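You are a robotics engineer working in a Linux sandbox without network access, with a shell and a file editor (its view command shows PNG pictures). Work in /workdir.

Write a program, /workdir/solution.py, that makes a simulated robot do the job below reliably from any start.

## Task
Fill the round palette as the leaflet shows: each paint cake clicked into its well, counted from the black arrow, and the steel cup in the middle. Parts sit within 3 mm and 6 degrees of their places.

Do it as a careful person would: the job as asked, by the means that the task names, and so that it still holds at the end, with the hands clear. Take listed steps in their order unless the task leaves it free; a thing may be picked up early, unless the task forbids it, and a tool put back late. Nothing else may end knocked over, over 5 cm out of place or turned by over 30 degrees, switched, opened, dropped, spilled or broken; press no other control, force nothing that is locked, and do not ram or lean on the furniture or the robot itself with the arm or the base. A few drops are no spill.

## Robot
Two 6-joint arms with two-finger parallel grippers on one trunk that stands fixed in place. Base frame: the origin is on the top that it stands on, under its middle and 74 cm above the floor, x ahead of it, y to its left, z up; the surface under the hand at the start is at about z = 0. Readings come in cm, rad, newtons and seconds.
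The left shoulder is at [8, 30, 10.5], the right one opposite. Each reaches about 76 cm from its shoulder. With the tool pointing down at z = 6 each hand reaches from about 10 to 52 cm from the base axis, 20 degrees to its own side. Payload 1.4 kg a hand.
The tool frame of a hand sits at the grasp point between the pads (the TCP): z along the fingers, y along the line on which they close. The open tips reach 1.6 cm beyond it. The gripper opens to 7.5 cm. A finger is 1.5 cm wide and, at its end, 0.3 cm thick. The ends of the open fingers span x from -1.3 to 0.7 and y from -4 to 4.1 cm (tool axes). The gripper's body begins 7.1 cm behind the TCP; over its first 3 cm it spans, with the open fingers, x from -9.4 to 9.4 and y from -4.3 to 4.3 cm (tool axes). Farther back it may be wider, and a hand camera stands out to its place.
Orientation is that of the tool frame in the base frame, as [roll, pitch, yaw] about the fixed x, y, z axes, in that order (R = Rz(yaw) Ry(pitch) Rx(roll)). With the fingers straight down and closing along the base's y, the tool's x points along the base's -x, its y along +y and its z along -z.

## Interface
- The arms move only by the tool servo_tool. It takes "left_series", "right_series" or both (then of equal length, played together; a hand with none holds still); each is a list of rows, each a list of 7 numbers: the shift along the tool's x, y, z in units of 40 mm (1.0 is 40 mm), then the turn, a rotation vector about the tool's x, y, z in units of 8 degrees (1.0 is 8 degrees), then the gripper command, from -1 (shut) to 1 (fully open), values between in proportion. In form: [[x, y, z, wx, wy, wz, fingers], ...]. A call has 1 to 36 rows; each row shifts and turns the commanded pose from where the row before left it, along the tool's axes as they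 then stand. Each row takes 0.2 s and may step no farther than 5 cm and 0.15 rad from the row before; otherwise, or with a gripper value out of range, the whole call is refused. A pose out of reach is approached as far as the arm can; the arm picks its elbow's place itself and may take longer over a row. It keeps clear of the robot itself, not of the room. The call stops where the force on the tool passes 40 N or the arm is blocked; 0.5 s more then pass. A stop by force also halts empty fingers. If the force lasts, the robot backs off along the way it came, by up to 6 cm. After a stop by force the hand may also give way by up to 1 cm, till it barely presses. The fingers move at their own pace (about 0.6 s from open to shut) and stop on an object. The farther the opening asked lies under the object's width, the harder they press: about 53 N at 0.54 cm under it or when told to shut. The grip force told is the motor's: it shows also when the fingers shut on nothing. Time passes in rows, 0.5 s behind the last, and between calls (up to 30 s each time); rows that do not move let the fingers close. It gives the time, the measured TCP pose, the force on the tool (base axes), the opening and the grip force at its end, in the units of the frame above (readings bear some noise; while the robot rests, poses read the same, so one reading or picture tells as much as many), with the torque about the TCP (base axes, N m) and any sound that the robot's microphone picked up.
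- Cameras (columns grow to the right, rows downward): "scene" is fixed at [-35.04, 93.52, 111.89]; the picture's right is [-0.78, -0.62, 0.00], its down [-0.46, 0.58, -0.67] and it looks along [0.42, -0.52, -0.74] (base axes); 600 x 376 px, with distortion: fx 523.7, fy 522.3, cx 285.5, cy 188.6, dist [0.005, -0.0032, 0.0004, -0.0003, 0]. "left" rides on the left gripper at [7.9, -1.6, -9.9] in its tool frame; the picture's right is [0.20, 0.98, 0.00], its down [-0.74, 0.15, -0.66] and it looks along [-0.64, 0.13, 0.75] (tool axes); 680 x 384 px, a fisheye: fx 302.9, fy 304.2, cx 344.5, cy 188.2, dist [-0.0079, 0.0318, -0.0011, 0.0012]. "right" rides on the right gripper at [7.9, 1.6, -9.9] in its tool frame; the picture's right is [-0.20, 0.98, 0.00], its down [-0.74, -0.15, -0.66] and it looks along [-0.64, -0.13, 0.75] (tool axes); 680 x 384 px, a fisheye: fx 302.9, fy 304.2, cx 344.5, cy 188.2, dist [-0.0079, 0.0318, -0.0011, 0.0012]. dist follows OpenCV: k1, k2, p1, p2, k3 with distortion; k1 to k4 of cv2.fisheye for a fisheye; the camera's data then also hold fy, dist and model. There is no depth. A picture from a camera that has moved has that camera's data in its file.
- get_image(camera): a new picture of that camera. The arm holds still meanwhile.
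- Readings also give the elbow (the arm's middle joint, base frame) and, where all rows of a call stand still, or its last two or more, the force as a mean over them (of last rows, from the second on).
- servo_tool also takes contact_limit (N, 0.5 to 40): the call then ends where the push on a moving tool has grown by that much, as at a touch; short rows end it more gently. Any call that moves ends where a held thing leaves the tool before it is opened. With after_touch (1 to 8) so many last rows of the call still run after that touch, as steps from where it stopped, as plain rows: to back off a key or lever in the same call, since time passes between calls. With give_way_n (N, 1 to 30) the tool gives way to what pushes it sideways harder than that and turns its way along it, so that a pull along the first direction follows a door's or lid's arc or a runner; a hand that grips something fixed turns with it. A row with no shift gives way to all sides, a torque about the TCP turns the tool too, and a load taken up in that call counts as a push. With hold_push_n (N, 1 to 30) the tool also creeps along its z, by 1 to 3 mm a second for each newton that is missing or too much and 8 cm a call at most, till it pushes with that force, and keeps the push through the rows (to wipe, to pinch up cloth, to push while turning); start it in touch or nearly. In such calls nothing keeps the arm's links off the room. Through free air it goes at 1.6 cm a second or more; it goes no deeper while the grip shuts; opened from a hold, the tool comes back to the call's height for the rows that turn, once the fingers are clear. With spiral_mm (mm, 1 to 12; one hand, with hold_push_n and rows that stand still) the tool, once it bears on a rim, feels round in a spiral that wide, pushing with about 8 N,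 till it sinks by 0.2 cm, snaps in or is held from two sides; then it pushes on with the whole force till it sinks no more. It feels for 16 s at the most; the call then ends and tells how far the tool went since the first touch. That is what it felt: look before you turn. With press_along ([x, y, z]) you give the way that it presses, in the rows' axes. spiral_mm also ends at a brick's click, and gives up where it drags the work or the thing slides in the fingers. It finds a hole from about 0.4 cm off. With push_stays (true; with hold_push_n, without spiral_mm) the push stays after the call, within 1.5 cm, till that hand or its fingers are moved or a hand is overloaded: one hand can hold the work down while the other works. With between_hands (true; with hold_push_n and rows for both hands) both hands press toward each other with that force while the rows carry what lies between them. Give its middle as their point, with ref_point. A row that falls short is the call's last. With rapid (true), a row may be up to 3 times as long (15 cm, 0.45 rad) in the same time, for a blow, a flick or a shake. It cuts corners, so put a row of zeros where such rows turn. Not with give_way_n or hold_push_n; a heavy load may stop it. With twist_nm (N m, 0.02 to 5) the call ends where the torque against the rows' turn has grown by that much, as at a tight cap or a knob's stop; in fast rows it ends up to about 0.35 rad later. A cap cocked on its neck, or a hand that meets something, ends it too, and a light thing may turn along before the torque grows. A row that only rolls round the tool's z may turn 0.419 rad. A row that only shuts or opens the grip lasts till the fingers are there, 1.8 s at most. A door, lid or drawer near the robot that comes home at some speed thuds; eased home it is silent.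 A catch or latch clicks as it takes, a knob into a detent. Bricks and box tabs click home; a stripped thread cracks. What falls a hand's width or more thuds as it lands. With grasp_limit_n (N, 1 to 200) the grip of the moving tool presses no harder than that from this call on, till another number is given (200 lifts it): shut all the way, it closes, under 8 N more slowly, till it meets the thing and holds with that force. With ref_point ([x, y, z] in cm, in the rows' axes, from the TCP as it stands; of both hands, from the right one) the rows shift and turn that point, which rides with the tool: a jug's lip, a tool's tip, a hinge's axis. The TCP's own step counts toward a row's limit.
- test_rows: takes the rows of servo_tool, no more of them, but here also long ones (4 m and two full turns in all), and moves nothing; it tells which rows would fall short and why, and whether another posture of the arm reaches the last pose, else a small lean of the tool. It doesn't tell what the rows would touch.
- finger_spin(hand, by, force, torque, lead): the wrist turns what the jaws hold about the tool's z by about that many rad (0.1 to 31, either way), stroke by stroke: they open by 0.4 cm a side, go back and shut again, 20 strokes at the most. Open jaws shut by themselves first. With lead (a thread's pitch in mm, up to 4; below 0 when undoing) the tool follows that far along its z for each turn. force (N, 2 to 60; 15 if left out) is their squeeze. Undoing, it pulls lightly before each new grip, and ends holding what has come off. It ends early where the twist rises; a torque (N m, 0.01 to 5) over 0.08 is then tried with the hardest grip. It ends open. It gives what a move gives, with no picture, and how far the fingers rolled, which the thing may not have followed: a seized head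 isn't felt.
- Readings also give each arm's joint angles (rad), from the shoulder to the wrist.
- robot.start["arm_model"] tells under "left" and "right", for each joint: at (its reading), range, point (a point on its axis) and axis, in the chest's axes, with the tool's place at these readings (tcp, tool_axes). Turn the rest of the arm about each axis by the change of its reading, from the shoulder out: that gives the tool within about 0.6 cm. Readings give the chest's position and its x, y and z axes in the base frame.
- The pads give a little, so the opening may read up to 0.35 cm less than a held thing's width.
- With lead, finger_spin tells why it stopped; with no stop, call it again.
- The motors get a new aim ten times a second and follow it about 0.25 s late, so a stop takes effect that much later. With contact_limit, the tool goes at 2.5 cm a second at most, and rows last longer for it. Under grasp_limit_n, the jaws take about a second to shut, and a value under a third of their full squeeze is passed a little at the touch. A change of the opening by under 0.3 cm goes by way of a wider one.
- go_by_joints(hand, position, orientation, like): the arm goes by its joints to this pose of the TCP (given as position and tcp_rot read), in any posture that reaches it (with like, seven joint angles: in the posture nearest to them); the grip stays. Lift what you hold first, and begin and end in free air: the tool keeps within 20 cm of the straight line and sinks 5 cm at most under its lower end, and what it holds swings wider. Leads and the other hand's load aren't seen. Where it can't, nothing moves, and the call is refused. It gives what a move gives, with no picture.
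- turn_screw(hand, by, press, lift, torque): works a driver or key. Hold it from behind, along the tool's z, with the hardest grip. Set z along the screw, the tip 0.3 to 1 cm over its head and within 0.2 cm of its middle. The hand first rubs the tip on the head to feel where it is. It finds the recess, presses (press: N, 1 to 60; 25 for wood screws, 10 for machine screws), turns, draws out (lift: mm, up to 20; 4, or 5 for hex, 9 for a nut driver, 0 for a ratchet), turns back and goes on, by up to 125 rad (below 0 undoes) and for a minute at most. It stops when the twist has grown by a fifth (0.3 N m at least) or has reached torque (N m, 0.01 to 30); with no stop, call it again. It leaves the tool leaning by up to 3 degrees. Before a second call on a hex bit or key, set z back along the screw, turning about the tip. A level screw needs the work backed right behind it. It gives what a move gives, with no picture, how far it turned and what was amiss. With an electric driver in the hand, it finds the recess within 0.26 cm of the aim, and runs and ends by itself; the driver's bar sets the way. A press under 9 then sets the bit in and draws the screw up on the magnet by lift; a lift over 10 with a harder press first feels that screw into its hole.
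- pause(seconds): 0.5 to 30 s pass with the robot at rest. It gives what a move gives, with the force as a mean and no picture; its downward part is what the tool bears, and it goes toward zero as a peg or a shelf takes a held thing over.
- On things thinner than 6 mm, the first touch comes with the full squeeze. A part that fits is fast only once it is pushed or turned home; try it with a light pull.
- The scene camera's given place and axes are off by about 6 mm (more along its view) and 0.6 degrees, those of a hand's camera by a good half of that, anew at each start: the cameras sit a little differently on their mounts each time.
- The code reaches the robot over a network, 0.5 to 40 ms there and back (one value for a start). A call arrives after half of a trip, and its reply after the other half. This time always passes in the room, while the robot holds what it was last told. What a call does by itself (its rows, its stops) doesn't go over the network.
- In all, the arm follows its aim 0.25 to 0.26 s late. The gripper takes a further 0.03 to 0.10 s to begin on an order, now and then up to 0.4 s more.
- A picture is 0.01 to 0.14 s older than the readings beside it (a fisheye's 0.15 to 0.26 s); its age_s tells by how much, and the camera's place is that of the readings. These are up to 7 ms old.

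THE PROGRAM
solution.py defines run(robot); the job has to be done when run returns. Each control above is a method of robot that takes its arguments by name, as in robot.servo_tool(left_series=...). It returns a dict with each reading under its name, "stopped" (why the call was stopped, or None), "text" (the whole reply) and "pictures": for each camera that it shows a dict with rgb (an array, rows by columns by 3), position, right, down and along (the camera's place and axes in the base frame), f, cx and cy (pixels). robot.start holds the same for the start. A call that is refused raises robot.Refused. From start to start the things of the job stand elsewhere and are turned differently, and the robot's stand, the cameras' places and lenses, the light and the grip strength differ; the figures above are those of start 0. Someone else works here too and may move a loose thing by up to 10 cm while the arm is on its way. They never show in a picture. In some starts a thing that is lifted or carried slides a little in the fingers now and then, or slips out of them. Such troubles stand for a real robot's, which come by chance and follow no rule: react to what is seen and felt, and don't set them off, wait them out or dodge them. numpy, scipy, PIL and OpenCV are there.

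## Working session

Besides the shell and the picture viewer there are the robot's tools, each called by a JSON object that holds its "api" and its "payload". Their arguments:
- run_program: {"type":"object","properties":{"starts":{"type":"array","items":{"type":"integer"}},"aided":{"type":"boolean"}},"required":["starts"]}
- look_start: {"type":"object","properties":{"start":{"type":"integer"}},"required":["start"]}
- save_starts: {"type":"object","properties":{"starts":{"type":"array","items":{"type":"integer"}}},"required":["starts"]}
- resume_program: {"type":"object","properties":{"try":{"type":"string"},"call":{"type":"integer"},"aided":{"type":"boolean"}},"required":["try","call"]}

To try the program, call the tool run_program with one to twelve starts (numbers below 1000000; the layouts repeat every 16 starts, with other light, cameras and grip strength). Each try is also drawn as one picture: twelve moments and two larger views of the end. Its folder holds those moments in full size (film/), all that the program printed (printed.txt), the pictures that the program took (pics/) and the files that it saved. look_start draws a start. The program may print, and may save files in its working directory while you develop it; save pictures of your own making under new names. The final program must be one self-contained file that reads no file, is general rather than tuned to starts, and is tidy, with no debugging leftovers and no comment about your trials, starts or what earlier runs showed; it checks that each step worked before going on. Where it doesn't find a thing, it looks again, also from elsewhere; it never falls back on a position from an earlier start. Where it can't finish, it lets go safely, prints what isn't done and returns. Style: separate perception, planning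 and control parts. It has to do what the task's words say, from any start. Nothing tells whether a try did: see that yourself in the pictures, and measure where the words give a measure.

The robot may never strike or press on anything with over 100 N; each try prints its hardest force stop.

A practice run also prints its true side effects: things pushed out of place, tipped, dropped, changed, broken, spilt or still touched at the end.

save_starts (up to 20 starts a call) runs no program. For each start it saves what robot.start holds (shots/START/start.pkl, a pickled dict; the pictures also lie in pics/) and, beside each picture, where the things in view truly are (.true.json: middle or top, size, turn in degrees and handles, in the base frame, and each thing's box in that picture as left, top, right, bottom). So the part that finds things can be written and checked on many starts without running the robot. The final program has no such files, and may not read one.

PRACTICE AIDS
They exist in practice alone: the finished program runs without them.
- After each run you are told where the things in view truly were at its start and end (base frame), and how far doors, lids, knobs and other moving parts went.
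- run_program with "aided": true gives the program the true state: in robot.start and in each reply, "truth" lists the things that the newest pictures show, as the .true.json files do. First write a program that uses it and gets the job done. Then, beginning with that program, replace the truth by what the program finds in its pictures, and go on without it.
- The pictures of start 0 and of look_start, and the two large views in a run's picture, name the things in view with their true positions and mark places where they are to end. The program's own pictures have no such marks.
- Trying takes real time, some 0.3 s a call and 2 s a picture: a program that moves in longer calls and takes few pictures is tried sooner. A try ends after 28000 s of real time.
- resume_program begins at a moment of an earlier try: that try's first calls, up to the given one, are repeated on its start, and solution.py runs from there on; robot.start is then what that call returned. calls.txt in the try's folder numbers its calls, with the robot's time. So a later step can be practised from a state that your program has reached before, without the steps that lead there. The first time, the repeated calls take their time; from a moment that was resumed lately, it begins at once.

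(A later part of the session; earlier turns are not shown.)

View /workdir/out/a.png

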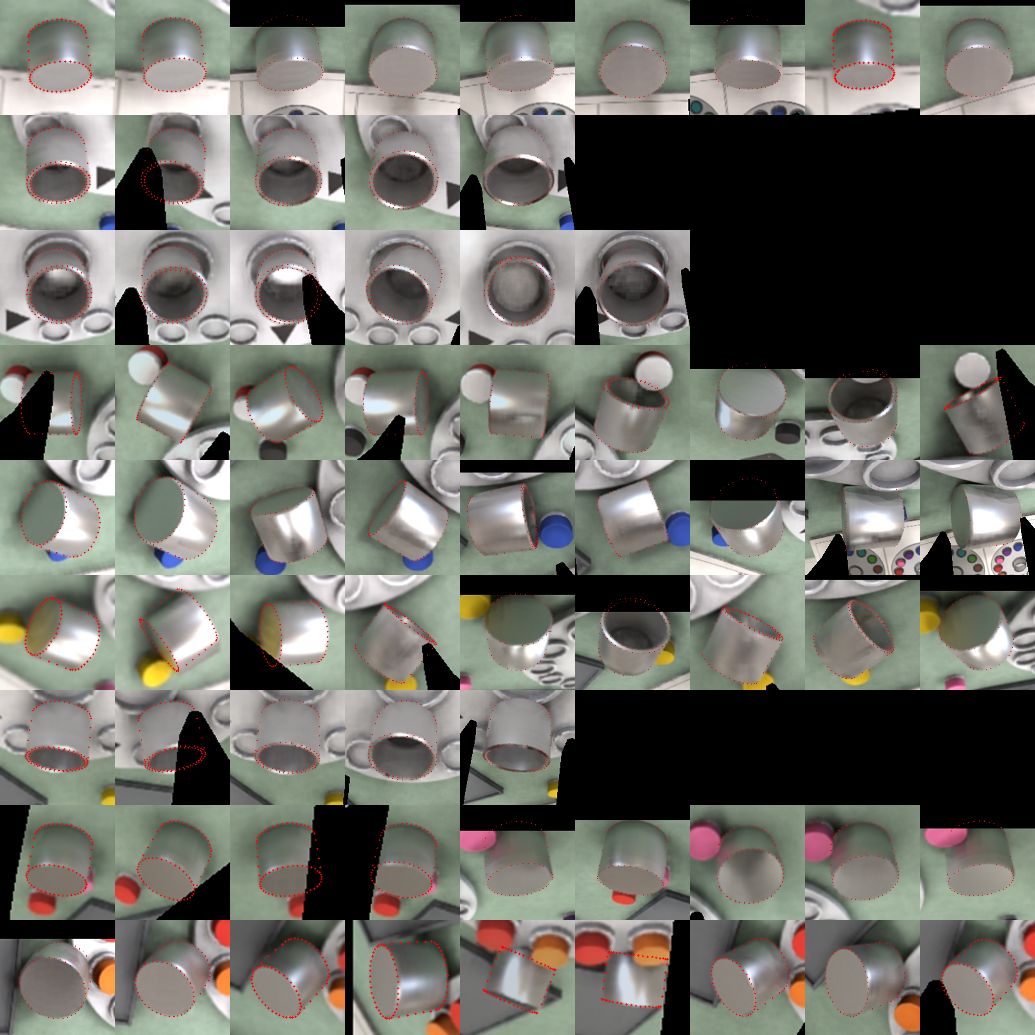

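```bash
cd /workdir && ls src exp dev && wc -l src/*.py && cat build.sh && cat src/a_head.py src/b_geom.py src/c_view.py
```

```text
dev:
cache.py
common.py
dsum.py
e1.py
e2.py
e3.py
e4.py
ed.py
fingers.py
fingers2.py
geo.py
m2.py
m3.py
m4.py
mk_tum.py
mk_views.py
montage.py
replay.py
show.py
sol.py
summ.sh
t_a.py
t_age.py
t_bias.py
t_cal.py
t_col.py
t_cup.py
t_det.py
t_drift.py
t_fit.py
t_fit2.py
t_geo.py
t_geo2.py
t_geo3.py
t_held.py
t_pal.py
t_pal2.py
t_push.py
t_push2.py
t_slip.py
t_sweep.py
t_tp.py
t_tum.py
t_tum2.py

exp:
base.py
drop.py
e1.py
e2.py
e3.py
e4.py
e5.py
e6.py
head.py
tail.py

src:
a_head.py
b_geom.py
c_view.py
d_parts.py
d_partt.py
d_sheet.py
e_cal.py
f_scene.py
g_plan.py
h_ctrl.py
   56 src/a_head.py
  196 src/b_geom.py
  347 src/c_view.py
  146 src/d_parts.py
  101 src/d_partt.py
   38 src/d_sheet.py
   68 src/e_cal.py
  186 src/f_scene.py
  209 src/g_plan.py
  408 src/h_ctrl.py
 1755 total
#!/bin/bash
cd /workdir; if [ "$1" = final ]; then cat src/*.py > solution.py; else cat src/*.py exp/tail.py > solution.py; fi; python -c "import ast;ast.parse(open('solution.py').read())"; python -m pyflakes solution.py 2>/dev/null | head; wc -l solution.py
"""Fill the round palette as its leaflet shows.

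Lengths are in cm, angles in rad, and a pose is a 4 x 4 matrix in the base frame.
The file has five parts: the job, geometry, perception, planning and control.
"""
import contextlib
import functools
import itertools
import re
from dataclasses import dataclass

import cv2
import numpy as np
from scipy.ndimage import maximum_filter
from scipy.spatial.distance import cdist
from scipy.spatial.transform import Rotation

# ======================================================================
# The job: what the leaflet shows, and the sizes of the things
# ======================================================================

# Clockwise from the arrow. This is also the order of the leaflet's steps.
CAKES = ("yellow", "orange", "red", "pink", "purple", "blue", "teal", "green", "brown", "black", "white")
CUP = "cup"
PARTS = CAKES + (CUP,)

CAKE_RADIUS, CAKE_HEIGHT = 1.3, 1.7
CUP_RADIUS, CUP_BORE, CUP_HEIGHT = 2.3, 2.05, 3.6
PLATE_RADIUS, PLATE_TOP = 10.3, 1.2
SLOT_CIRCLE, SLOT_ANGLE = 8.04, np.pi / 6
WELL_RING = (1.37, 1.635, 1.8)  # inner radius, outer radius, top
CUP_RING = (2.405, 2.745, 1.97)
ARROW = np.array([[6.91, -1.31, PLATE_TOP], [9.72, 0.0, PLATE_TOP], [6.91, 1.31, PLATE_TOP]])
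BOARD_FLOOR = 0.6
LEAFLET_WIDTH, LEAFLET_DEPTH, LEAFLET_HEIGHT, LEAFLET_LEAN = 42.0, 19.3, 26.5, np.pi / 6


def radius_of(name):
    return CUP_RADIUS if name == CUP else CAKE_RADIUS


def height_of(name):
    return CUP_HEIGHT if name == CUP else CAKE_HEIGHT


def ring_of(name):
    return CUP_RING if name == CUP else WELL_RING


def seat_of(name):
    """The middle of a seated part's underside in the palette's frame, whose x is the arrow."""
    if name == CUP:
        return np.array([0.0, 0.0, PLATE_TOP])
    return SLOT_CIRCLE * heading(-SLOT_ANGLE * (CAKES.index(name) + 1)) + PLATE_TOP * UP


# ======================================================================
# Geometry and the arms' kinematics
# ======================================================================

UP = np.array([0.0, 0.0, 1.0])
MIRROR = {"left": -1, "right": 1}  # the left arm is the mirror image of the right one
ARM_BASE = {"left": np.array([6.0, 30.0, 0.0]), "right": np.array([6.0, -30.0, 0.0])}
SHOULDER = np.array([2.0, 0.0, 10.5])
UPPER_ARM, FOREARM, WRIST = 26.4, np.array([-6.0, 0.0, 24.5]), 7.4
WRIST_TO_TCP = np.array([4.4, 0.0, 16.63])
JOINT_RANGE = np.array([[-2.58, 3.01], [-1.535, 2.059], [0.6, 3.054], [-1.535, 1.535], [0.035, 3.106], [-2.059, 2.059]])
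FULL_OPENING = 7.5


def unit(v):
    return v / (np.linalg.norm(v, axis=-1, keepdims=True) + 1e-12)


def heading(angle):
    angle = np.asarray(angle, float)
    return np.stack([np.cos(angle), np.sin(angle), 0 * angle], -1)


def around(count):
    return heading(np.arange(count) * 2 * np.pi / count)


def wrap(angle, period=2 * np.pi):
    return (angle + period / 2) % period - period / 2


def rot_x(angle):
    c, s = np.cos(angle), np.sin(angle)
    return np.array([[1, 0, 0], [0, c, -s], [0, s, c]])


def rot_y(angle):
    c, s = np.cos(angle), np.sin(angle)
    return np.array([[c, 0, s], [0, 1, 0], [-s, 0, c]])


def rot_z(angle):
    c, s = np.cos(angle), np.sin(angle)
    return np.array([[c, -s, 0], [s, c, 0], [0, 0, 1]])


def from_rotvec(vector):
    return cv2.Rodrigues(np.asarray(vector, float))[0]


def to_rotvec(axes):
    return Rotation.from_matrix(axes).as_rotvec()


def angle_between(a, b):
    return float(np.arccos(np.clip(unit(a) @ unit(b), -1, 1)))


def turn_onto(a, b):
    """The smallest rotation that takes direction a to direction b."""
    axis = np.cross(a, b)
    if np.linalg.norm(axis) < 1e-9:
        axis = np.cross(a, np.eye(3)[np.argmin(np.abs(a))])
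    return from_rotvec(unit(axis) * angle_between(a, b))


def make_pose(position=(0, 0, 0), axes=np.eye(3)):
    pose = np.eye(4)
    pose[:3, :3], pose[:3, 3] = axes, position
    return pose


def invert(pose):
    return make_pose(-pose[:3, 3] @ pose[:3, :3], pose[:3, :3].T)


def transform(pose, points):
    return np.asarray(points, float) @ pose[:3, :3].T + pose[:3, 3]


def shifted(pose, shift):
    return make_pose(pose[:3, 3] + shift, pose[:3, :3])


def displaced(pose, change):
    """The pose after a shift and a turn about its own origin, both in the parent's axes."""
    return make_pose(pose[:3, 3] + change[:3], from_rotvec(change[3:]) @ pose[:3, :3])


def difference(pose, reference):
    return np.r_[pose[:3, 3] - reference[:3, 3], to_rotvec(pose[:3, :3] @ reference[:3, :3].T)]


def yaw_of(pose):
    return float(np.arctan2(pose[1, 0], pose[0, 0]))


def is_upright(pose):
    return angle_between(pose[:3, 2], UP) < 0.15


def carried_along(pose, before, after):
    """A pose after it has moved together with a round part."""
    turn = turn_onto(before[:3, 2], after[:3, 2])
    return make_pose(after[:3, 3] + turn @ (pose - before)[:3, 3], turn @ pose[:3, :3])


def flat_distance(a, b):
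    return np.linalg.norm(np.asarray(a)[..., :2] - np.asarray(b)[..., :2], axis=-1)


def bearing(side, point):
    """The direction of a point as seen from that arm's base."""
    return float(np.arctan2(point[1] - ARM_BASE[side][1], point[0] - ARM_BASE[side][0]))


def tool_axes(yaw, lean=0.0):
    """Fingers down, the camera facing along yaw; a positive lean swings the tips ahead."""
    return rot_z(yaw) @ rot_y(np.pi - lean)


def arm_chain(side, joints):
    """The tool's pose, and the places of shoulder, elbow, forearm's end and wrist."""
    sign = MIRROR[side]
    swing = rot_z(sign * joints[0])
    upper, fore, hand = (swing @ rot_y(a) for a in np.cumsum(joints[1:4]))
    points = ARM_BASE[side] + np.cumsum([swing @ SHOULDER, UPPER_ARM * upper[:, 2], fore @ FOREARM, WRIST * hand[:, 2]], 0)
    axes = hand @ rot_x(sign * (joints[4] - np.pi / 2)) @ rot_z(sign * joints[5])
    return make_pose(points[3] + axes @ WRIST_TO_TCP, axes), points


def joints_for(side, pose):
    """The elbow-up joint angles for a tool pose, whatever their limits."""
    sign = MIRROR[side]
    wrist = transform(pose, -WRIST_TO_TCP)
    swing = bearing(side, wrist)
    local = rot_z(-swing) @ pose[:3, :3]
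    pitch = np.arctan2(local[0, 2], local[2, 2]) % (2 * np.pi)
    out = flat_distance(wrist, ARM_BASE[side]) - SHOULDER[0] - WRIST * np.sin(pitch)
    up = wrist[2] - SHOULDER[2] - WRIST * np.cos(pitch)
    fore = np.linalg.norm(FOREARM)
    cosine = np.clip((out ** 2 + up ** 2 - UPPER_ARM ** 2 - fore ** 2) / (2 * UPPER_ARM * fore), -1, 1)
    bend = np.arccos(cosine)
    lift = np.arctan2(out, up) - np.arctan2(fore * np.sin(bend), UPPER_ARM + fore * cosine)
    elbow = bend - np.arctan2(FOREARM[0], FOREARM[2])
    return np.array([sign * swing, lift, elbow, pitch - lift - elbow,
                     np.pi / 2 - sign * np.arcsin(np.clip(local[1, 2], -1, 1)), sign * np.arctan2(local[1, 0], local[1, 1])])


def joint_margin(joints):
    return min((joints - JOINT_RANGE[:, 0]).min(), (JOINT_RANGE[:, 1] - joints).min())


# Bodies are arrays (n, 4) of spheres: middle and radius.

def spheres_between(start, end, count):
    return np.linspace(start, end, count)


def moved_spheres(pose, spheres):
    return np.c_[transform(pose, spheres[:, :3]), spheres[:, 3]]


@functools.lru_cache
def hand_spheres(side, opening):
    finger = np.vstack([spheres_between((0.5, 0.15, 1.4, 0.2), (0.5, 0.35, -1.5, 0.4), 4),
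                        spheres_between((-0.2, 0.15, 1.4, 0.2), (-2.4, 0.35, -1.5, 0.4), 5),
                        [(0.3, 0.7, -3.3, 0.8), (-3.7, 0.7, -3.6, 0.8)],
                        spheres_between((-0.1, 1.1, -5.8, 1.2), (-8.4, 1.1, -6.8, 1.1), 5)]) + [0, opening / 2, 0, 0]
    rail = [(x, y, -8.4, 1.5) for x in (-2.4, -6.4) for y in (-3.2, 0, 3.2)]
    body = spheres_between((-4.4, 0, -11, 3.1), (-4.4, 0, -17, 3.1), 3)
    camera = spheres_between((0, 0, -13.5, 0.9), (8.7, 1.7 * MIRROR[side], -10.8, 1.7), 4)
    return np.vstack([finger, finger * [1, -1, 1, 1], rail, body, camera])


def arm_spheres(side, tool, opening):
    """The arm as two bodies: from its base to the forearm, and the wrist with the hand."""
    _, (shoulder, elbow, forearm, wrist) = arm_chain(side, joints_for(side, tool))
    across = np.cross(UP, heading(bearing(side, wrist)))
    ahead, raised = np.cross(unit(wrist - forearm), across), np.cross(unit(forearm - elbow), across)
    links = np.vstack([spheres_between((0, -7.5, 0, 4), (0, 7.5, 0, 4), 4) + [*ARM_BASE[side], 0],
                       spheres_between([*ARM_BASE[side] + 2.5 * UP, 3.6], [*shoulder, 3.8], 3),
                       spheres_between([*shoulder, 3.3], [*elbow, 4.3], 8)[1:],
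                       spheres_between([*elbow + 0.2 * (forearm - elbow) + 4.7 * raised, 4.3], [*forearm, 3.2], 6)])
    hand = np.vstack([[*forearm, 4.0], [*wrist + 6 * ahead, 4.0], moved_spheres(tool, hand_spheres(side, round(opening, 1)))])
    return links, hand


MAST = np.vstack([(0, 0, 1.5, 4.8), (0, 0, 5.7, 4.6), spheres_between((-1.7, 0, 10, 3.1), (-17, 0, 52, 2.3), 15)])


def gaps(spheres, others):
    """For each sphere, its distance from the nearest of the others."""
    return (cdist(spheres[:, :3], others[:, :3]) - others[:, 3]).min(1) - spheres[:, 3]


# ======================================================================
# Perception: pictures and contour fitting
# ======================================================================


def sample(image, pixels):
    """Values of a float image between its pixels; NaN outside it."""
    flat = np.asarray(pixels, np.float32).reshape(-1, 2)
    grid = np.pad(flat, ((0, 256 - len(flat) % 256), (0, 0))).reshape(-1, 256, 2)
    values = cv2.remap(image, grid, None, cv2.INTER_LINEAR, borderValue=(np.nan,) * 3)
    return values.reshape(-1, *image.shape[2:])[:len(flat)].reshape(*np.shape(pixels)[:-1], *image.shape[2:])


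def given_camera_pose(picture):
    u, _, vt = np.linalg.svd(np.column_stack([picture["right"], picture["down"], picture["along"]]))
    return make_pose(picture["position"], u @ vt)


TABLE_COLOUR = np.array([137.0, 153.0, 133.0], np.float32)  # in white light


def greenness(rgb):
    return np.log(rgb + 12) @ np.float32([-0.5, 1, -0.5])


def colourfulness(rgb):
    return np.ptp(rgb, axis=-1) / (rgb.max(-1) + 25)


def balanced(rgb):
    """The picture without its colour cast and at a standard brightness; the table top is the reference."""
    green = greenness(rgb)
    table = (green > 0.07) & (green < 0.3)
    return rgb * TABLE_COLOUR / np.median(rgb[table], 0) if table.sum() > 500 else rgb


PAINTS = {"yellow": (223, 187, 36), "orange": (228, 123, 51), "red": (211, 62, 52), "pink": (229, 116, 158),
          "purple": (120, 67, 144), "blue": (57, 83, 166), "teal": (52, 140, 138), "green": (86, 155, 58),
          "brown": (129, 79, 55), "black": (61, 57, 58), "white": (231, 227, 217)}


def likeness(rgb, name):
    """How much (0 to 1) each pixel looks like that cake, in light or shade."""
    if name == "black":
        return np.clip((110 - rgb.max(-1)) / 55, 0, 1) * np.clip(3 - 10 * colourfulness(rgb), 0, 1)
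    if name == "white":
        return np.clip((rgb.min(-1) - 90) / 130, 0, 1) * np.clip(1.4 - 10 * np.abs(greenness(rgb)), 0, 1)
    grey = unit(np.ones(3, np.float32))
    tint, wanted = unit(rgb + 4) - grey, unit(np.float32(PAINTS[name]) + 4) - grey
    share = tint @ wanted / (wanted @ wanted)
    stray = np.linalg.norm(tint - share[..., None] * wanted, axis=-1)
    return np.clip(share, 0, 1) * np.exp(-(stray / 0.16) ** 2)


def paint_of(colours):
    """For each colour, the name of the nearest paint; an empty name where the colour is not known."""
    def traits(rgb):
        return np.c_[unit(rgb + 4), 0.12 * np.log(rgb.max(1) + 4)]

    nearest = cdist(traits(colours), traits(np.array(list(PAINTS.values())))).argmin(1)
    return np.where(np.isnan(colours[:, 0]), "", np.array(list(PAINTS))[nearest])


def is_table(rgb):
    return (greenness(rgb) > 0.06) & (colourfulness(rgb) < 0.3)


def is_ground(rgb):
    """Table, board or palette, as against the room around them."""
    return is_table(rgb) | (colourfulness(rgb) < 0.14)


class View:
    """A picture with its lens and its camera's pose. Pixels that show nothing of use are NaN."""

    def __init__(self, picture, pose):
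        self.pose = pose
        self.focal = np.array([picture["f"], picture.get("fy", picture["f"])])
        self.centre = np.array([picture["cx"], picture["cy"]])
        self.fisheye = picture.get("model") == "fisheye"
        self.dist = np.array(picture.get("dist", np.zeros(5)), float)
        self.rgb = balanced(cv2.GaussianBlur(np.asarray(picture["rgb"], np.float32), (0, 0), 0.6))
        if self.fisheye:
            self.hide(cv2.dilate(cv2.erode(np.uint8(self.rgb.max(2) < 8), np.ones((7, 7))), np.ones((15, 15))))

    @property
    def eye(self):
        return self.pose[:3, 3]

    def hide(self, mask):
        self.rgb[mask > 0] = np.nan

    def project(self, points):
        local = (np.asarray(points, float) - self.eye) @ self.pose[:3, :3]
        if self.fisheye:
            off_axis = np.hypot(local[..., 0], local[..., 1]) + 1e-12
            theta = np.arctan2(off_axis, local[..., 2])
            bent = theta * np.polyval([*self.dist[3::-1], 1], np.minimum(theta, 1.3) ** 2)
            return local[..., :2] * (bent / off_axis)[..., None] * self.focal + self.centre
        x, y = np.moveaxis(local[..., :2] / np.maximum(local[..., 2:], 1e-3), -1, 0)
        k1, k2, p1, p2, k3 = self.dist
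        r2 = np.minimum(x * x + y * y, 2.0)
        gain = 1 + r2 * (k1 + r2 * (k2 + r2 * k3))
        return np.stack([x * gain + 2 * p1 * x * y + p2 * (r2 + 2 * x * x),
                         y * gain + 2 * p2 * x * y + p1 * (r2 + 2 * y * y)], -1) * self.focal + self.centre

    def colours(self, points):
        return sample(self.rgb, self.project(points))

    def pixels_per_cm(self, point):
        return self.focal[0] / np.linalg.norm(point - self.eye)

    def silhouette(self, solids, margin=0):
        """A mask of the convex solids that are given by their corners."""
        mask = np.zeros(self.rgb.shape[:2], np.uint8)
        for corners in solids:
            pixels = np.clip(self.project(corners), -4000, 4000)
            cv2.fillConvexPoly(mask, cv2.convexHull(np.int32(np.round(pixels))), 1)
        return cv2.dilate(mask, cv2.getStructuringElement(cv2.MORPH_ELLIPSE, (2 * margin + 1,) * 2))


def cylinder(pose, radius, height, count=16):
    rim = radius * around(count)
    return transform(pose, np.vstack([rim, rim + height * UP]))


# A contour is an array (n, 3, 3). For each of its points it holds the place, the
# direction along the contour, and the direction across it in which the picture gets brighter.

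def circle_contour(centre, radius, count, brighter_outside):
    radial = around(count)
    return np.stack([centre + radius * radial, np.cross(UP, radial), radial if brighter_outside else -radial], 1)


def line_contour(start, end, count, brighter):
    points = start + np.linspace(0.12, 0.88, count)[:, None] * (end - start)
    return np.stack([points, np.tile(unit(end - start), (count, 1)), np.tile(brighter, (count, 1))], 1)


def contour_in_view(view, pose, contour):
    """The pixels of a contour, and its normals there, which point to the brighter side."""
    pixels = view.project(transform(pose, contour[:, 0]))
    along, across = (view.project(transform(pose, contour[:, 0] + 0.01 * contour[:, k])) - pixels for k in (1, 2))
    normals = unit(along[:, ::-1] * [1, -1])
    return pixels, normals * np.where((normals * across).sum(1) < 0, -1, 1)[:, None]


def strongest_edges(strength, offsets):
    """For each row, the offset and height of its peak. Rows with gaps or without a peak get height 0."""
    whole = np.isfinite(strength).all(1)
    strength = np.nan_to_num(strength)
    best = strength.argmax(1)
    inner, rows = np.clip(best, 1, len(offsets) - 2), np.arange(len(best))
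    before, peak, after = (strength[rows, inner + k] for k in (-1, 0, 1))
    between = np.clip(0.5 * (before - after) / (before - 2 * peak + after - 1e-9), -1, 1)
    return offsets[inner] + between * (offsets[1] - offsets[0]), peak * (whole & (best == inner)), whole


def brightness_edges(image, least):
    """An edge finder for steps in brightness of at least that size."""
    def find(pixels, normals, reach):
        offsets = np.arange(-reach - 1, reach + 1.01, 0.5)
        profile = sample(image, pixels[:, None] + offsets[:, None] * normals[:, None])
        offset, height, whole = strongest_edges(profile[:, 2:] - profile[:, :-2], offsets[1:-1])
        return offset, np.clip(height / least - 0.5, 0, 1), whole
    return find


@dataclass
class Fit:
    pose: np.ndarray
    seen: int = 0  # contour points in view
    matched: int = 0  # those of them that lie on an edge

    @property
    def support(self):
        return self.matched / max(self.seen, 1)


def fit_contours(view, pose, contour, find_edges, reach, expected, spread):
    """Move a pose so that its contour meets the edges found within reach pixels of it.

    The pose is drawn toward the expected one; spread tells how far it may stray from it (three shifts, three turns).
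    """
    pixels, normals = contour_in_view(view, pose, contour)
    offset, weight, whole = find_edges(pixels, normals, reach)
    points, edges = contour[:, 0], pixels + offset[:, None] * normals

    def misses(trial):
        return ((view.project(transform(trial, points)) - edges) * normals).sum(1)

    pull = np.diag(np.asarray(spread, float) ** -2)
    for tolerance in np.geomspace(reach / 2, max(reach / 6, 0.45), 4):
        miss = misses(pose)
        slope = np.column_stack([(misses(displaced(pose, 1e-4 * axis)) - miss) / 1e-4 for axis in np.eye(6)])
        weighted = slope.T * weight / (1 + (miss / tolerance) ** 2) / max(reach / 3, 1) ** 2
        pose = displaced(pose, -np.linalg.solve(weighted @ slope + pull, weighted @ miss + pull @ difference(pose, expected)))
    return Fit(pose, int(whole.sum()), int(((weight > 0.3) & (np.abs(misses(pose)) < 0.9)).sum()))


def table_grid(corner, far_corner, height, cell):
    x, y = np.meshgrid(np.arange(corner[0], far_corner[0], cell), np.arange(corner[1], far_corner[1], cell), indexing="ij")
    return np.dstack([x, y, np.full_like(x, height)])


def peaks(score, apart, least, most):
    """Indices of the highest local maxima of a map, the best first."""
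    is_peak = (score >= cv2.dilate(score, np.ones((2 * apart + 1,) * 2))) & (score > least)
    return sorted(map(tuple, np.argwhere(is_peak)), key=lambda index: -score[index])[:most]


# ======================================================================
# Perception: the hand in its own camera
# ======================================================================

# A finger with its pad at y = 0: tip (inner, outer, rear), bend, shoulder, and the pad's rear corner.
FINGER = np.array([[0.75, -0.03, 1.35], [0.89, 0.18, 1.26], [-0.41, -0.07, 1.21],
                   [0.92, 0.645, -1.49], [0.96, 2.085, -5.04], [-4.49, 0.12, -3.51]])


def finger_corners(opening, sign, corners=FINGER):
    return (corners + [0, opening / 2, 0]) * [1, sign, 1]


def gripper_solids(opening):
    """Convex pieces that cover the gripper as its own camera sees it, in the tool's frame."""
    waist = [[0.92, 0, -1.49], [-2.8, 0, -1.49], [-2.8, 0.5, -1.49], FINGER[3]]
    neck = [[1.0, 0.2, -4.0], [1.0, 1.75, -4.0], [-5.0, 0.1, -4.0], [-5.0, 1.5, -4.0]]
    root = list(itertools.product((1.05, -6.8), (0.15, 2.4), (-5.4, -7.6)))
    solids = [finger_corners(opening, sign, np.vstack(piece))
              for sign in (1, -1) for piece in ((FINGER[:3], waist), (waist, neck), (neck, root))]
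    rail = [np.array(list(itertools.product((1.2, -8.5), (y, y + 2), (-6.3, -11)))) for y in range(-6, 6, 2)]
    return solids + rail


def find_camera_mount(picture, expected, opening):
    """Where a hand's camera truly sits in the tool's frame, from the outline of the open fingers."""
    lines = []
    for sign in (1, -1):
        inner, outer, rear, bend, shoulder, heel = finger_corners(opening, sign)
        outward = np.array([0.0, sign, 0.0])
        lines += [line_contour(outer, bend, 14, outward), line_contour(bend, shoulder, 14, outward),
                  line_contour(rear, heel, 18, -outward), line_contour(inner, rear, 4, -outward),
                  line_contour(inner, outer, 3, UP)]
    view = View(picture, expected)
    grey = view.rgb.mean(2)
    fit = Fit(np.eye(4))
    for reach in (24, 14, 8, 4, 2, 2):
        finder = brightness_edges(np.log(grey + 10), 0.05) if reach > 2 else brightness_edges(grey, 5)
        fit = fit_contours(view, fit.pose, np.vstack(lines), finder, reach, np.eye(4), [0.4] * 3 + [0.005] * 3)
    return Fit(invert(fit.pose) @ expected, fit.seen, fit.matched)


# ======================================================================
# Perception: the palette
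# ======================================================================

PLATE_EDGE = circle_contour(PLATE_TOP * UP, PLATE_RADIUS, 150, False)
ARROW_EDGE = np.vstack([line_contour(a, b, 10, unit(np.cross(b - a, UP))) for a, b in zip(ARROW, np.roll(ARROW, -1, 0))])


def ring_contour(name):
    inner, outer, top = ring_of(name)
    centre = np.r_[seat_of(name)[:2], top]
    count = int(18 * inner)
    return np.vstack([circle_contour(centre, inner, count, True), circle_contour(centre, outer, count, False)])


RING_EDGES = np.vstack([ring_contour(name) for name in PARTS])


def contour_contrast(view, image, pose, contour, width, full):
    """For each point, how clearly (-1 to 1) the image steps up across the contour; NaN where it is hidden."""
    pixels, normals = contour_in_view(view, pose, contour)
    return np.clip((sample(image, pixels + width * normals) - sample(image, pixels - width * normals)) / full, -1, 1)


def plate_outline(view, pose):
    """The plate's silhouette: its upper edge on the far side, its lower edge on the near side."""
    outline = PLATE_EDGE.copy()
    toward_eye = transform(invert(pose), view.eye) - outline[:, 0]
    outline[(toward_eye * outline[:, 2]).sum(1) < 0, 0, 2] = 0
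    return outline


def plate_candidates(view, corner, far_corner):
    """Middles of white discs of the plate's size within a stretch of the table."""
    cell, count = 0.4, 34
    grid = table_grid(np.subtract(corner, count * cell), np.add(far_corner, count * cell), PLATE_TOP, cell)
    rgb = view.colours(grid)
    white = (greenness(rgb) < 0.08) & (colourfulness(rgb) < 0.2) & (rgb[..., 0] > 135)
    votes = np.float32(np.where(np.isnan(rgb[..., 0]), 0, np.where(white, 1, -1)))
    distance = cell * np.hypot(*np.mgrid[-count:count + 1, -count:count + 1])
    kernel = np.float32(np.where(distance < PLATE_RADIUS, 1, np.where(distance < count * cell, -1, 0)))
    score = cv2.filter2D(votes, -1, kernel / np.abs(kernel).sum())[count:-count, count:-count]
    return [grid[count:, count:][index] * [1, 1, 0] for index in peaks(score, 8, 0.1, 3)]


def turn_evidence(view, pose, filled):
    """How well a turn of the palette agrees with the arrow and with the colours of the seated cakes."""
    width = max(0.26 * view.pixels_per_cm(pose[:3, 3]), 1.5)
    contrast = contour_contrast(view, np.log(view.rgb.max(2) + 30), pose, ARROW_EDGE, width, 0.6)
    shaped = np.nan_to_num(contrast).reshape(3, -1).mean(1).min() > 0.6
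    black = paint_of(view.colours(transform(pose, [ARROW.mean(0)])))[0] == "black"
    cakes = [name for name in filled if name not in (CUP, "black", "white")]
    tops = np.reshape([seat_of(name) + CAKE_HEIGHT * UP for name in cakes], (-1, 3))
    return int(shaped and black) + sum(paint == name for paint, name in zip(paint_of(view.colours(transform(pose, tops))), cakes))


def fit_palette(view, image, guess, filled, spread):
    """Fit the rings and edges of the palette from a close guess. Also tells whether its turn showed."""
    turns = [guess @ make_pose(axes=rot_z(k * SLOT_ANGLE)) for k in range(12)]
    evidence = np.array([turn_evidence(view, pose, filled) for pose in turns])
    turn_shows = evidence.max() > np.sort(evidence)[-2]
    guess = turns[evidence.argmax()] if turn_shows else guess
    width = max(0.13 * view.pixels_per_cm(guess[:3, 3]), 1.5)
    fit = Fit(guess)
    for reach in (1.5 * width, width, width, 1.5):
        seated = [cylinder(fit.pose @ make_pose(seat_of(name) + 0.6 * UP), radius_of(name), height_of(name) - 0.6) for name in filled]
        edges = brightness_edges(np.where(view.silhouette(seated) > 0, np.float32(np.nan), image), 0.03)
        fit = fit_contours(view, fit.pose, np.vstack([PLATE_EDGE, ARROW_EDGE, RING_EDGES]), edges, reach, guess, spread)
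    return fit, turn_shows


def rough_palette(view, image, guess, spread):
    """The palette's pose from its outline, at the turn nearest to the guess among those that fit the wells."""
    off_the_table = brightness_edges(cv2.GaussianBlur(-np.clip(greenness(view.rgb), 0, 0.2), (5, 5), 1), 0.015)
    pose, scale = guess, view.pixels_per_cm(guess[:3, 3])
    for reach in (1.3, 0.7, 0.3):
        pose = fit_contours(view, pose, plate_outline(view, pose), off_the_table, max(reach * scale, 2), guess, spread).pose
    turns = [pose @ make_pose(axes=rot_z(angle)) for angle in np.arange(-0.5, 0.5, 1 / 40) * SLOT_ANGLE]
    marks = np.vstack([ARROW_EDGE, RING_EDGES])
    return max(turns, key=lambda turned: np.nansum(contour_contrast(view, image, turned, marks, max(0.13 * scale, 1), 0.15)))


def find_palette(view, expected, stretch, filled):
    """The best fit of the palette, where it is expected or else within a stretch of the table, and whether its turn showed."""
    image, loose = np.log(view.rgb[..., 0] + 30), [2, 2, 0.7, 0.05, 0.05, 0.1]
    best = fit_palette(view, image, expected, filled, [0.3, 0.3, 0.1, 0.005, 0.005, 0.01])
    for centre in plate_candidates(view, *stretch):
        if best[0].support > 0.7:
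            break
        guess = rough_palette(view, image, make_pose(centre, expected[:3, :3]), loose)
        best = max(best, fit_palette(view, image, guess, filled, loose), key=lambda found: found[0].matched - 0.25 * found[0].seen)
    return best
```

```bash
cd /workdir && cat src/d_parts.py src/d_partt.py
```

```text
# ======================================================================
# Perception: cakes and cup
# ======================================================================

STANDING = (1, 1, 0.4, 0.002, 0.002, 0.002)  # how far the pose of a standing part may lie from its sighting


def ranked(values, share):
    """Per row, the value that this share of its known values lies below; NaN where too few are known."""
    known = np.isfinite(values).sum(1)
    value = np.sort(values, 1)[np.arange(len(values)), np.int32(share * known)]
    return np.where(known >= 0.7 * values.shape[1], value, np.nan)


def cake_scores(view, name, places, count):
    """For each place, by how much a cake's top there looks more like that paint than its surroundings do."""
    ring = around(count)
    top = np.vstack([0 * UP, 0.85 * ring]) + CAKE_HEIGHT * UP
    beside = np.vstack([1.8 * ring, 2.2 * ring @ rot_z(np.pi / count)])
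    behind = ((view.eye - places) @ beside.T < 0)[..., None]
    inside = likeness(view.colours(places[:, None] + top), name)
    rgb = view.colours(places[:, None] + beside + behind * CAKE_HEIGHT * UP)
    outside = np.maximum(likeness(rgb, name), 0.6 * ~is_ground(rgb))
    return np.nan_to_num(ranked(inside, 0.1) - (ranked(outside, 0.7) + ranked(outside, 0.88)) / 2)


def cup_scores(view, places, count):
    """For each place, how much of a thin bright rim around a dark grey mouth shows there."""
    radii = (CUP_BORE + CUP_RADIUS) / 2 + 0.13 * np.arange(-5, 6)
    rgb = view.colours(places[:, None] + radii[:, None, None, None] * around(count) + CUP_HEIGHT * UP)
    shine = np.log(rgb[..., 0] + 30) - 2 * greenness(rgb)
    before_white = likeness(rgb[6:], "white") > 0.5
    ridge = (shine[3:-3] - np.maximum(shine[:-6], shine[6:] * ~before_white)).max(0)
    votes = np.clip(ridge / 0.07 - 0.5, -0.5, 1) * (colourfulness(rgb[0]) < 0.18)
    darkness = np.clip((125 - ranked(rgb[0, ..., 0], 0.5)) / 25, 0, 1)
    return np.nan_to_num(darkness * (1.6 * np.nansum(votes, 1) / np.maximum(np.isfinite(votes).sum(1), 0.75 * count) - 0.6))


def part_scores(view, name, places, count=16):
    return cup_scores(view, places, count) if name == CUP else cake_scores(view, name, places, count)


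@dataclass
class Sighting:
    score: float
    place: np.ndarray  # the middle of the underside
    distance: float  # from the camera


def find_parts(view, names, corner, far_corner, floor, cell):
    """For each name, the likely places of that part within a stretch of the table, the best first."""
    grid = table_grid(corner, far_corner, floor, cell).reshape(-1, 3)
    grid = grid[unit(view.eye - grid)[:, 2] > 0.42]
    tops = {height: view.colours(grid + height * UP) for height in set(map(height_of, names))}
    taken = {height: np.isfinite(top[:, 0]) & (np.abs(greenness(top) - 0.2) > 0.1) | (colourfulness(top) > 0.3) for height, top in tops.items()}
    paints = {height: paint_of(top[taken[height]]) for height, top in tops.items()}
    found = {name: [] for name in names}
    for name in names:
        height = height_of(name)
        places = grid[taken[height]][np.isin(paints[height], ["black", "white"] if name == CUP else [name])]
        places = places[part_scores(view, name, places, 4) > 0.05]
        scores = part_scores(view, name, places)
        while len(found[name]) < 3 and scores.max(initial=0) > 0.15:
            near = flat_distance(places, places[scores.argmax()]) < 2
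            place = places[near & (scores > 0.8 * scores.max())].mean(0)
            doubtful = name == CUP and fit_part(view, CUP, make_pose(place), STANDING, 0.6).support < 0.46
            found[name].append(Sighting(scores.max() * (0.4 if doubtful else 1), place, np.linalg.norm(place - view.eye)))
            scores[near] = 0
    return {name: sorted(sightings, key=lambda sighting: -sighting.score) for name, sightings in found.items()}


def colour_edges(rgb, least):
    """An edge finder for steps of any kind in colour or brightness."""
    def find(pixels, normals, reach):
        offsets = np.arange(-reach - 1, reach + 1.01, 0.5)
        profile = sample(rgb, pixels[:, None] + offsets[:, None] * normals[:, None])
        offset, height, whole = strongest_edges(np.linalg.norm(profile[:, 2:] - profile[:, :-2], axis=2), offsets[1:-1])
        return offset, np.clip(height / least - 0.5, 0, 1), whole
    return find


# The circles of a part as its rounded edges show in a picture: radius and height.
CAKE_CIRCLES = {"top": (1.243, 1.785), "paint": (1.245, 0.6), "foot": (1.265, 0.11)}
CUP_CIRCLES = {"top": (2.27, 3.72), "bore": (2.03, 3.72), "foot": (2.25, 0.14)}
WHITE_GLOW = 0.015


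def part_edges(name, eye):
    """The contour that a part shows to an eye; both are in the part's frame."""
    circles = CUP_CIRCLES if name == CUP else CAKE_CIRCLES
    radius, top = circles["top"]
    edges = []
    for kind, (size, height) in circles.items():
        if (kind, name) != ("paint", "white") and (kind != "bore" or eye[2] > top):
            circle = circle_contour(height * UP, size + WHITE_GLOW * (name == "white"), 40, True)
            shows_whole = eye[2] > top if height == top else kind == "foot" and eye[2] < 0
            edges.append(circle[shows_whole | (((eye - circle[:, 0]) * circle[:, 2]).sum(1) > 0)])
    aside = np.arccos(radius / max(np.hypot(eye[0], eye[1]), radius))
    count = round(5 * np.sin(angle_between(eye, UP)))
    for side in heading(np.arctan2(eye[1], eye[0]) + np.array([-aside, aside])):
        edges.append(line_contour(radius * side + 0.5 * UP, radius * side + top * UP, count, side))
    return np.vstack(edges)


def slide_onto_edges(view, pose, contour, reach):
    """The pose, shifted by up to reach across the line of sight and a little along it, where its contour meets most edges."""
    middle = pose[:3, 3]
    sight = unit(middle - view.eye)
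    sideways = unit(np.cross(sight, view.pose[:3, 1]))
    across = np.array([sideways, np.cross(sight, sideways)]) * 1.3 / view.pixels_per_cm(middle)
    count = int(reach / np.linalg.norm(across[0])) + 1
    shifts = np.mgrid[-count:count + 1, -count:count + 1].reshape(2, -1).T @ across
    offsets = (view.project(middle + shifts) - view.project(middle))[:, None]
    trials = []
    for depth in (-0.4, 0, 0.4):
        pixels, normals = contour_in_view(view, shifted(pose, depth * sight), contour)
        steps = sample(view.rgb, pixels + normals + offsets) - sample(view.rgb, pixels - normals + offsets)
        strength = np.nan_to_num(np.tanh(np.linalg.norm(steps, axis=2) / 25), nan=0.35).mean(1)
        scores = strength - 0.04 * (np.linalg.norm(shifts, axis=1) / reach + abs(depth))
        trials.append((scores.max(), shifts[scores.argmax()] + depth * sight))
    return shifted(pose, max(trials, key=lambda trial: trial[0])[1])


def fit_part(view, name, expected, spread, reach):
    """Fit a part that lies within reach of where it is expected."""
    def edges(pose):
        return part_edges(name, transform(invert(pose), view.eye))

    fit = Fit(slide_onto_edges(view, expected, edges(expected), reach))
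    for pixels in (2.5, 2, 1.5):
        fit = fit_contours(view, fit.pose, edges(fit.pose), colour_edges(view.rgb, 6), pixels, expected, spread)
    return fit


def shows_part(view, name, fit):
    """Whether a fit lies on edges and, for a cake, on the right paint."""
    if fit.seen < 15 or fit.support < 0.4:
        return False
    if name == CUP:
        return True
    toward_eye = unit(transform(invert(fit.pose), view.eye) * [1, 1, 0])
    points = np.vstack([0.8 * around(8) + CAKE_HEIGHT * UP, CAKE_RADIUS * toward_eye + np.linspace(0.8, 1.4, 5)[:, None] * UP])
    shade = 0.7 if name == "white" else 1
    return (paint_of(view.colours(transform(fit.pose, points)) / shade) == name).sum() >= 3


# ======================================================================
# Perception: a part that has fallen and may lie any way up
# ======================================================================

MASK_REACH, MASK_SHIFT = 15, 11  # in tenths of the part's radius


def pose_at(name, place, axis):
    """The pose of a part that is turned about its middle from standing at a place."""
    return make_pose(place + height_of(name) / 2 * (UP - axis), turn_onto(UP, axis))


def place_of(name, pose):
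    return pose[:3, 3] + height_of(name) / 2 * (pose[:3, 2] - UP)


def rest_height(name, tilt):
    """How far a tilted part's place lies above what it rests on."""
    return radius_of(name) * np.abs(np.sin(tilt)) + height_of(name) / 2 * (np.abs(np.cos(tilt)) - 1)


def half_sphere(rings):
    return np.array([rot_z(turn) @ rot_y(tilt) @ UP for tilt in np.linspace(0, np.pi / 2, rings + 1)
                     for turn in np.linspace(0, 2 * np.pi, 1 + round(4 * rings * np.sin(tilt)), endpoint=False)])


MASK_AXES, TRIED_AXES = half_sphere(10), half_sphere(6)


@functools.lru_cache
def outline_masks(radius, height):
    """For each of the mask axes, a map of the edges that a cylinder shows from above, with their directions."""
    size, fine = 2 * MASK_REACH + 1, 4
    masks = []
    for axis in MASK_AXES:
        points = cylinder(make_pose(-height / 2 * axis, turn_onto(UP, axis)), 0.98 * radius, height, 32)
        pixels = np.int32((points[:, 1::-1] / (1 - points[:, 2:] / 22) * 10 / radius + size / 2) * fine)
        image = np.zeros((size * fine,) * 2, np.float32)
        cv2.fillConvexPoly(image, cv2.convexHull(pixels), 1)
        cv2.fillConvexPoly(image, pixels[32:], 2)
        edges = edge_field(cv2.resize(image, (size, size), interpolation=cv2.INTER_AREA)[..., None], 0.25)
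        masks.append(edges.ravel() / np.linalg.norm(edges, axis=0).sum())
    return np.array(masks)


def edge_field(image, least):
    """Two maps that hold the edges' doubled directions, at a length of up to 1 for their strength."""
    down, across = np.gradient(image, axis=(0, 1))
    edges = np.nan_to_num(((down + 1j * across) ** 2).sum(2))
    return np.float32([edges.real, edges.imag] / (np.abs(edges) + least ** 2))


def outline_scores(view, name, places):
    """For each of some close places and each tried axis, how well the part's outline lies on edges."""
    middles, step, size = places + height_of(name) / 2 * UP, radius_of(name) / 10, MASK_REACH + MASK_SHIFT
    facing = make_pose(middles.mean(0), turn_onto(UP, view.eye - middles.mean(0)))
    patch = np.log(view.colours(transform(facing, step * table_grid((-size, -size), (size + 1, size + 1), 0, 1.0))) + 30)
    patch += 6 * (patch - patch.mean(2, keepdims=True))  # steel differs from the table by its tint alone
    windows = np.lib.stride_tricks.sliding_window_view(edge_field(patch, 0.035), (2, 2 * MASK_REACH + 1, 2 * MASK_REACH + 1))[0]
    scores = windows.reshape(len(windows) ** 2, -1) @ outline_masks(radius_of(name), height_of(name)).T
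    slack = 2 * round(0.3 / step) + 1
    scores = scores.reshape(len(windows), len(windows), -1)
    scores = 0.15 * scores + 0.85 * maximum_filter(scores, (slack, slack, 1))
    cells = np.clip(np.round(transform(invert(facing), middles)[:, :2] / step), -MASK_SHIFT, MASK_SHIFT).astype(int) + MASK_SHIFT
    return scores[..., np.abs(TRIED_AXES @ facing[:3, :3] @ MASK_AXES.T).argmax(1)][tuple(cells.T)]


def match_outline(views, name, place):
    """The best match of a part's outline near a place, in all views together: score, place and axis (either way round)."""
    places = place + 0.1 * radius_of(name) * np.mgrid[-7:8, -7:8, -3:8].reshape(3, -1).T
    scores = sum(outline_scores(view, name, places) for view in views) / len(views)
    tilts = np.arccos(TRIED_AXES[:, 2])
    scores -= 0.02 * (np.abs(np.sin(2 * tilts)) > 0.1) + 0.04 * (places[:, 2:] - rest_height(name, tilts) - place[2]) ** 2
    at, along = np.unravel_index(scores.argmax(), scores.shape)
    return scores.max(), places[at], TRIED_AXES[along]


def body_shares(view, name, places):
    """For each place, the share of the picture around a part's middle that could be that part; NaN if it is not in view."""
    middles = places + height_of(name) / 2 * UP
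    rgb = view.colours(middles[:, None] + 0.55 * radius_of(name) * np.vstack([0 * UP, around(6)]))
    fitting = (colourfulness(rgb) < 0.2) & ~is_table(rgb) if name == CUP else likeness(rgb, name) > 0.4
    return np.where(np.isfinite(rgb[:, 0, 0]) & (unit(view.eye - middles)[:, 2] > 0.4), fitting.mean(1), np.nan)


def upness(view, name, pose):
    """Evidence that a part lies the way round that its pose says; below zero if it lies the other way round."""
    eye, half = transform(invert(pose), view.eye), height_of(name) / 2
    if eye[2] < half:
        return -upness(view, name, pose_at(name, place_of(name, pose), -pose[:3, 2]))
    pose, ring = slide_onto_edges(view, pose, part_edges(name, eye), 0.5), around(16)
    if name == CUP:
        shine = np.log(view.colours(transform(pose, np.arange(1.5, 2.4, 0.1)[:, None, None] * ring + CUP_HEIGHT * UP))[..., 0] + 30)
        rim = (shine[3:].max(0) - shine[:4].min(0))[None]
        return float(np.nan_to_num(np.clip(ranked(rim, 0.4)[0] - 0.2, -0.1, 0.1)) * max(unit(eye)[2] - 0.35, 0))
    rgb = [view.colours(transform(pose, points)) for points in
           (np.vstack([0.7 * ring + 1.6 * UP, 1.2 * ring + 1.4 * UP]), 1.2 * ring[ring @ unit(eye * [1, 1, 0]) > 0.3] + 0.3 * UP)]
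    top, foot = (np.nan_to_num(ranked((5 * np.log((c[:, 0] + 30) / (c[:, 2] + 30)) if name == "white" else likeness(c, name))[None], 0.5)) for c in rgb)
    return float((top - foot)[0] * (top * foot != 0)[0]) if name == "white" else float((top - foot)[0])
```

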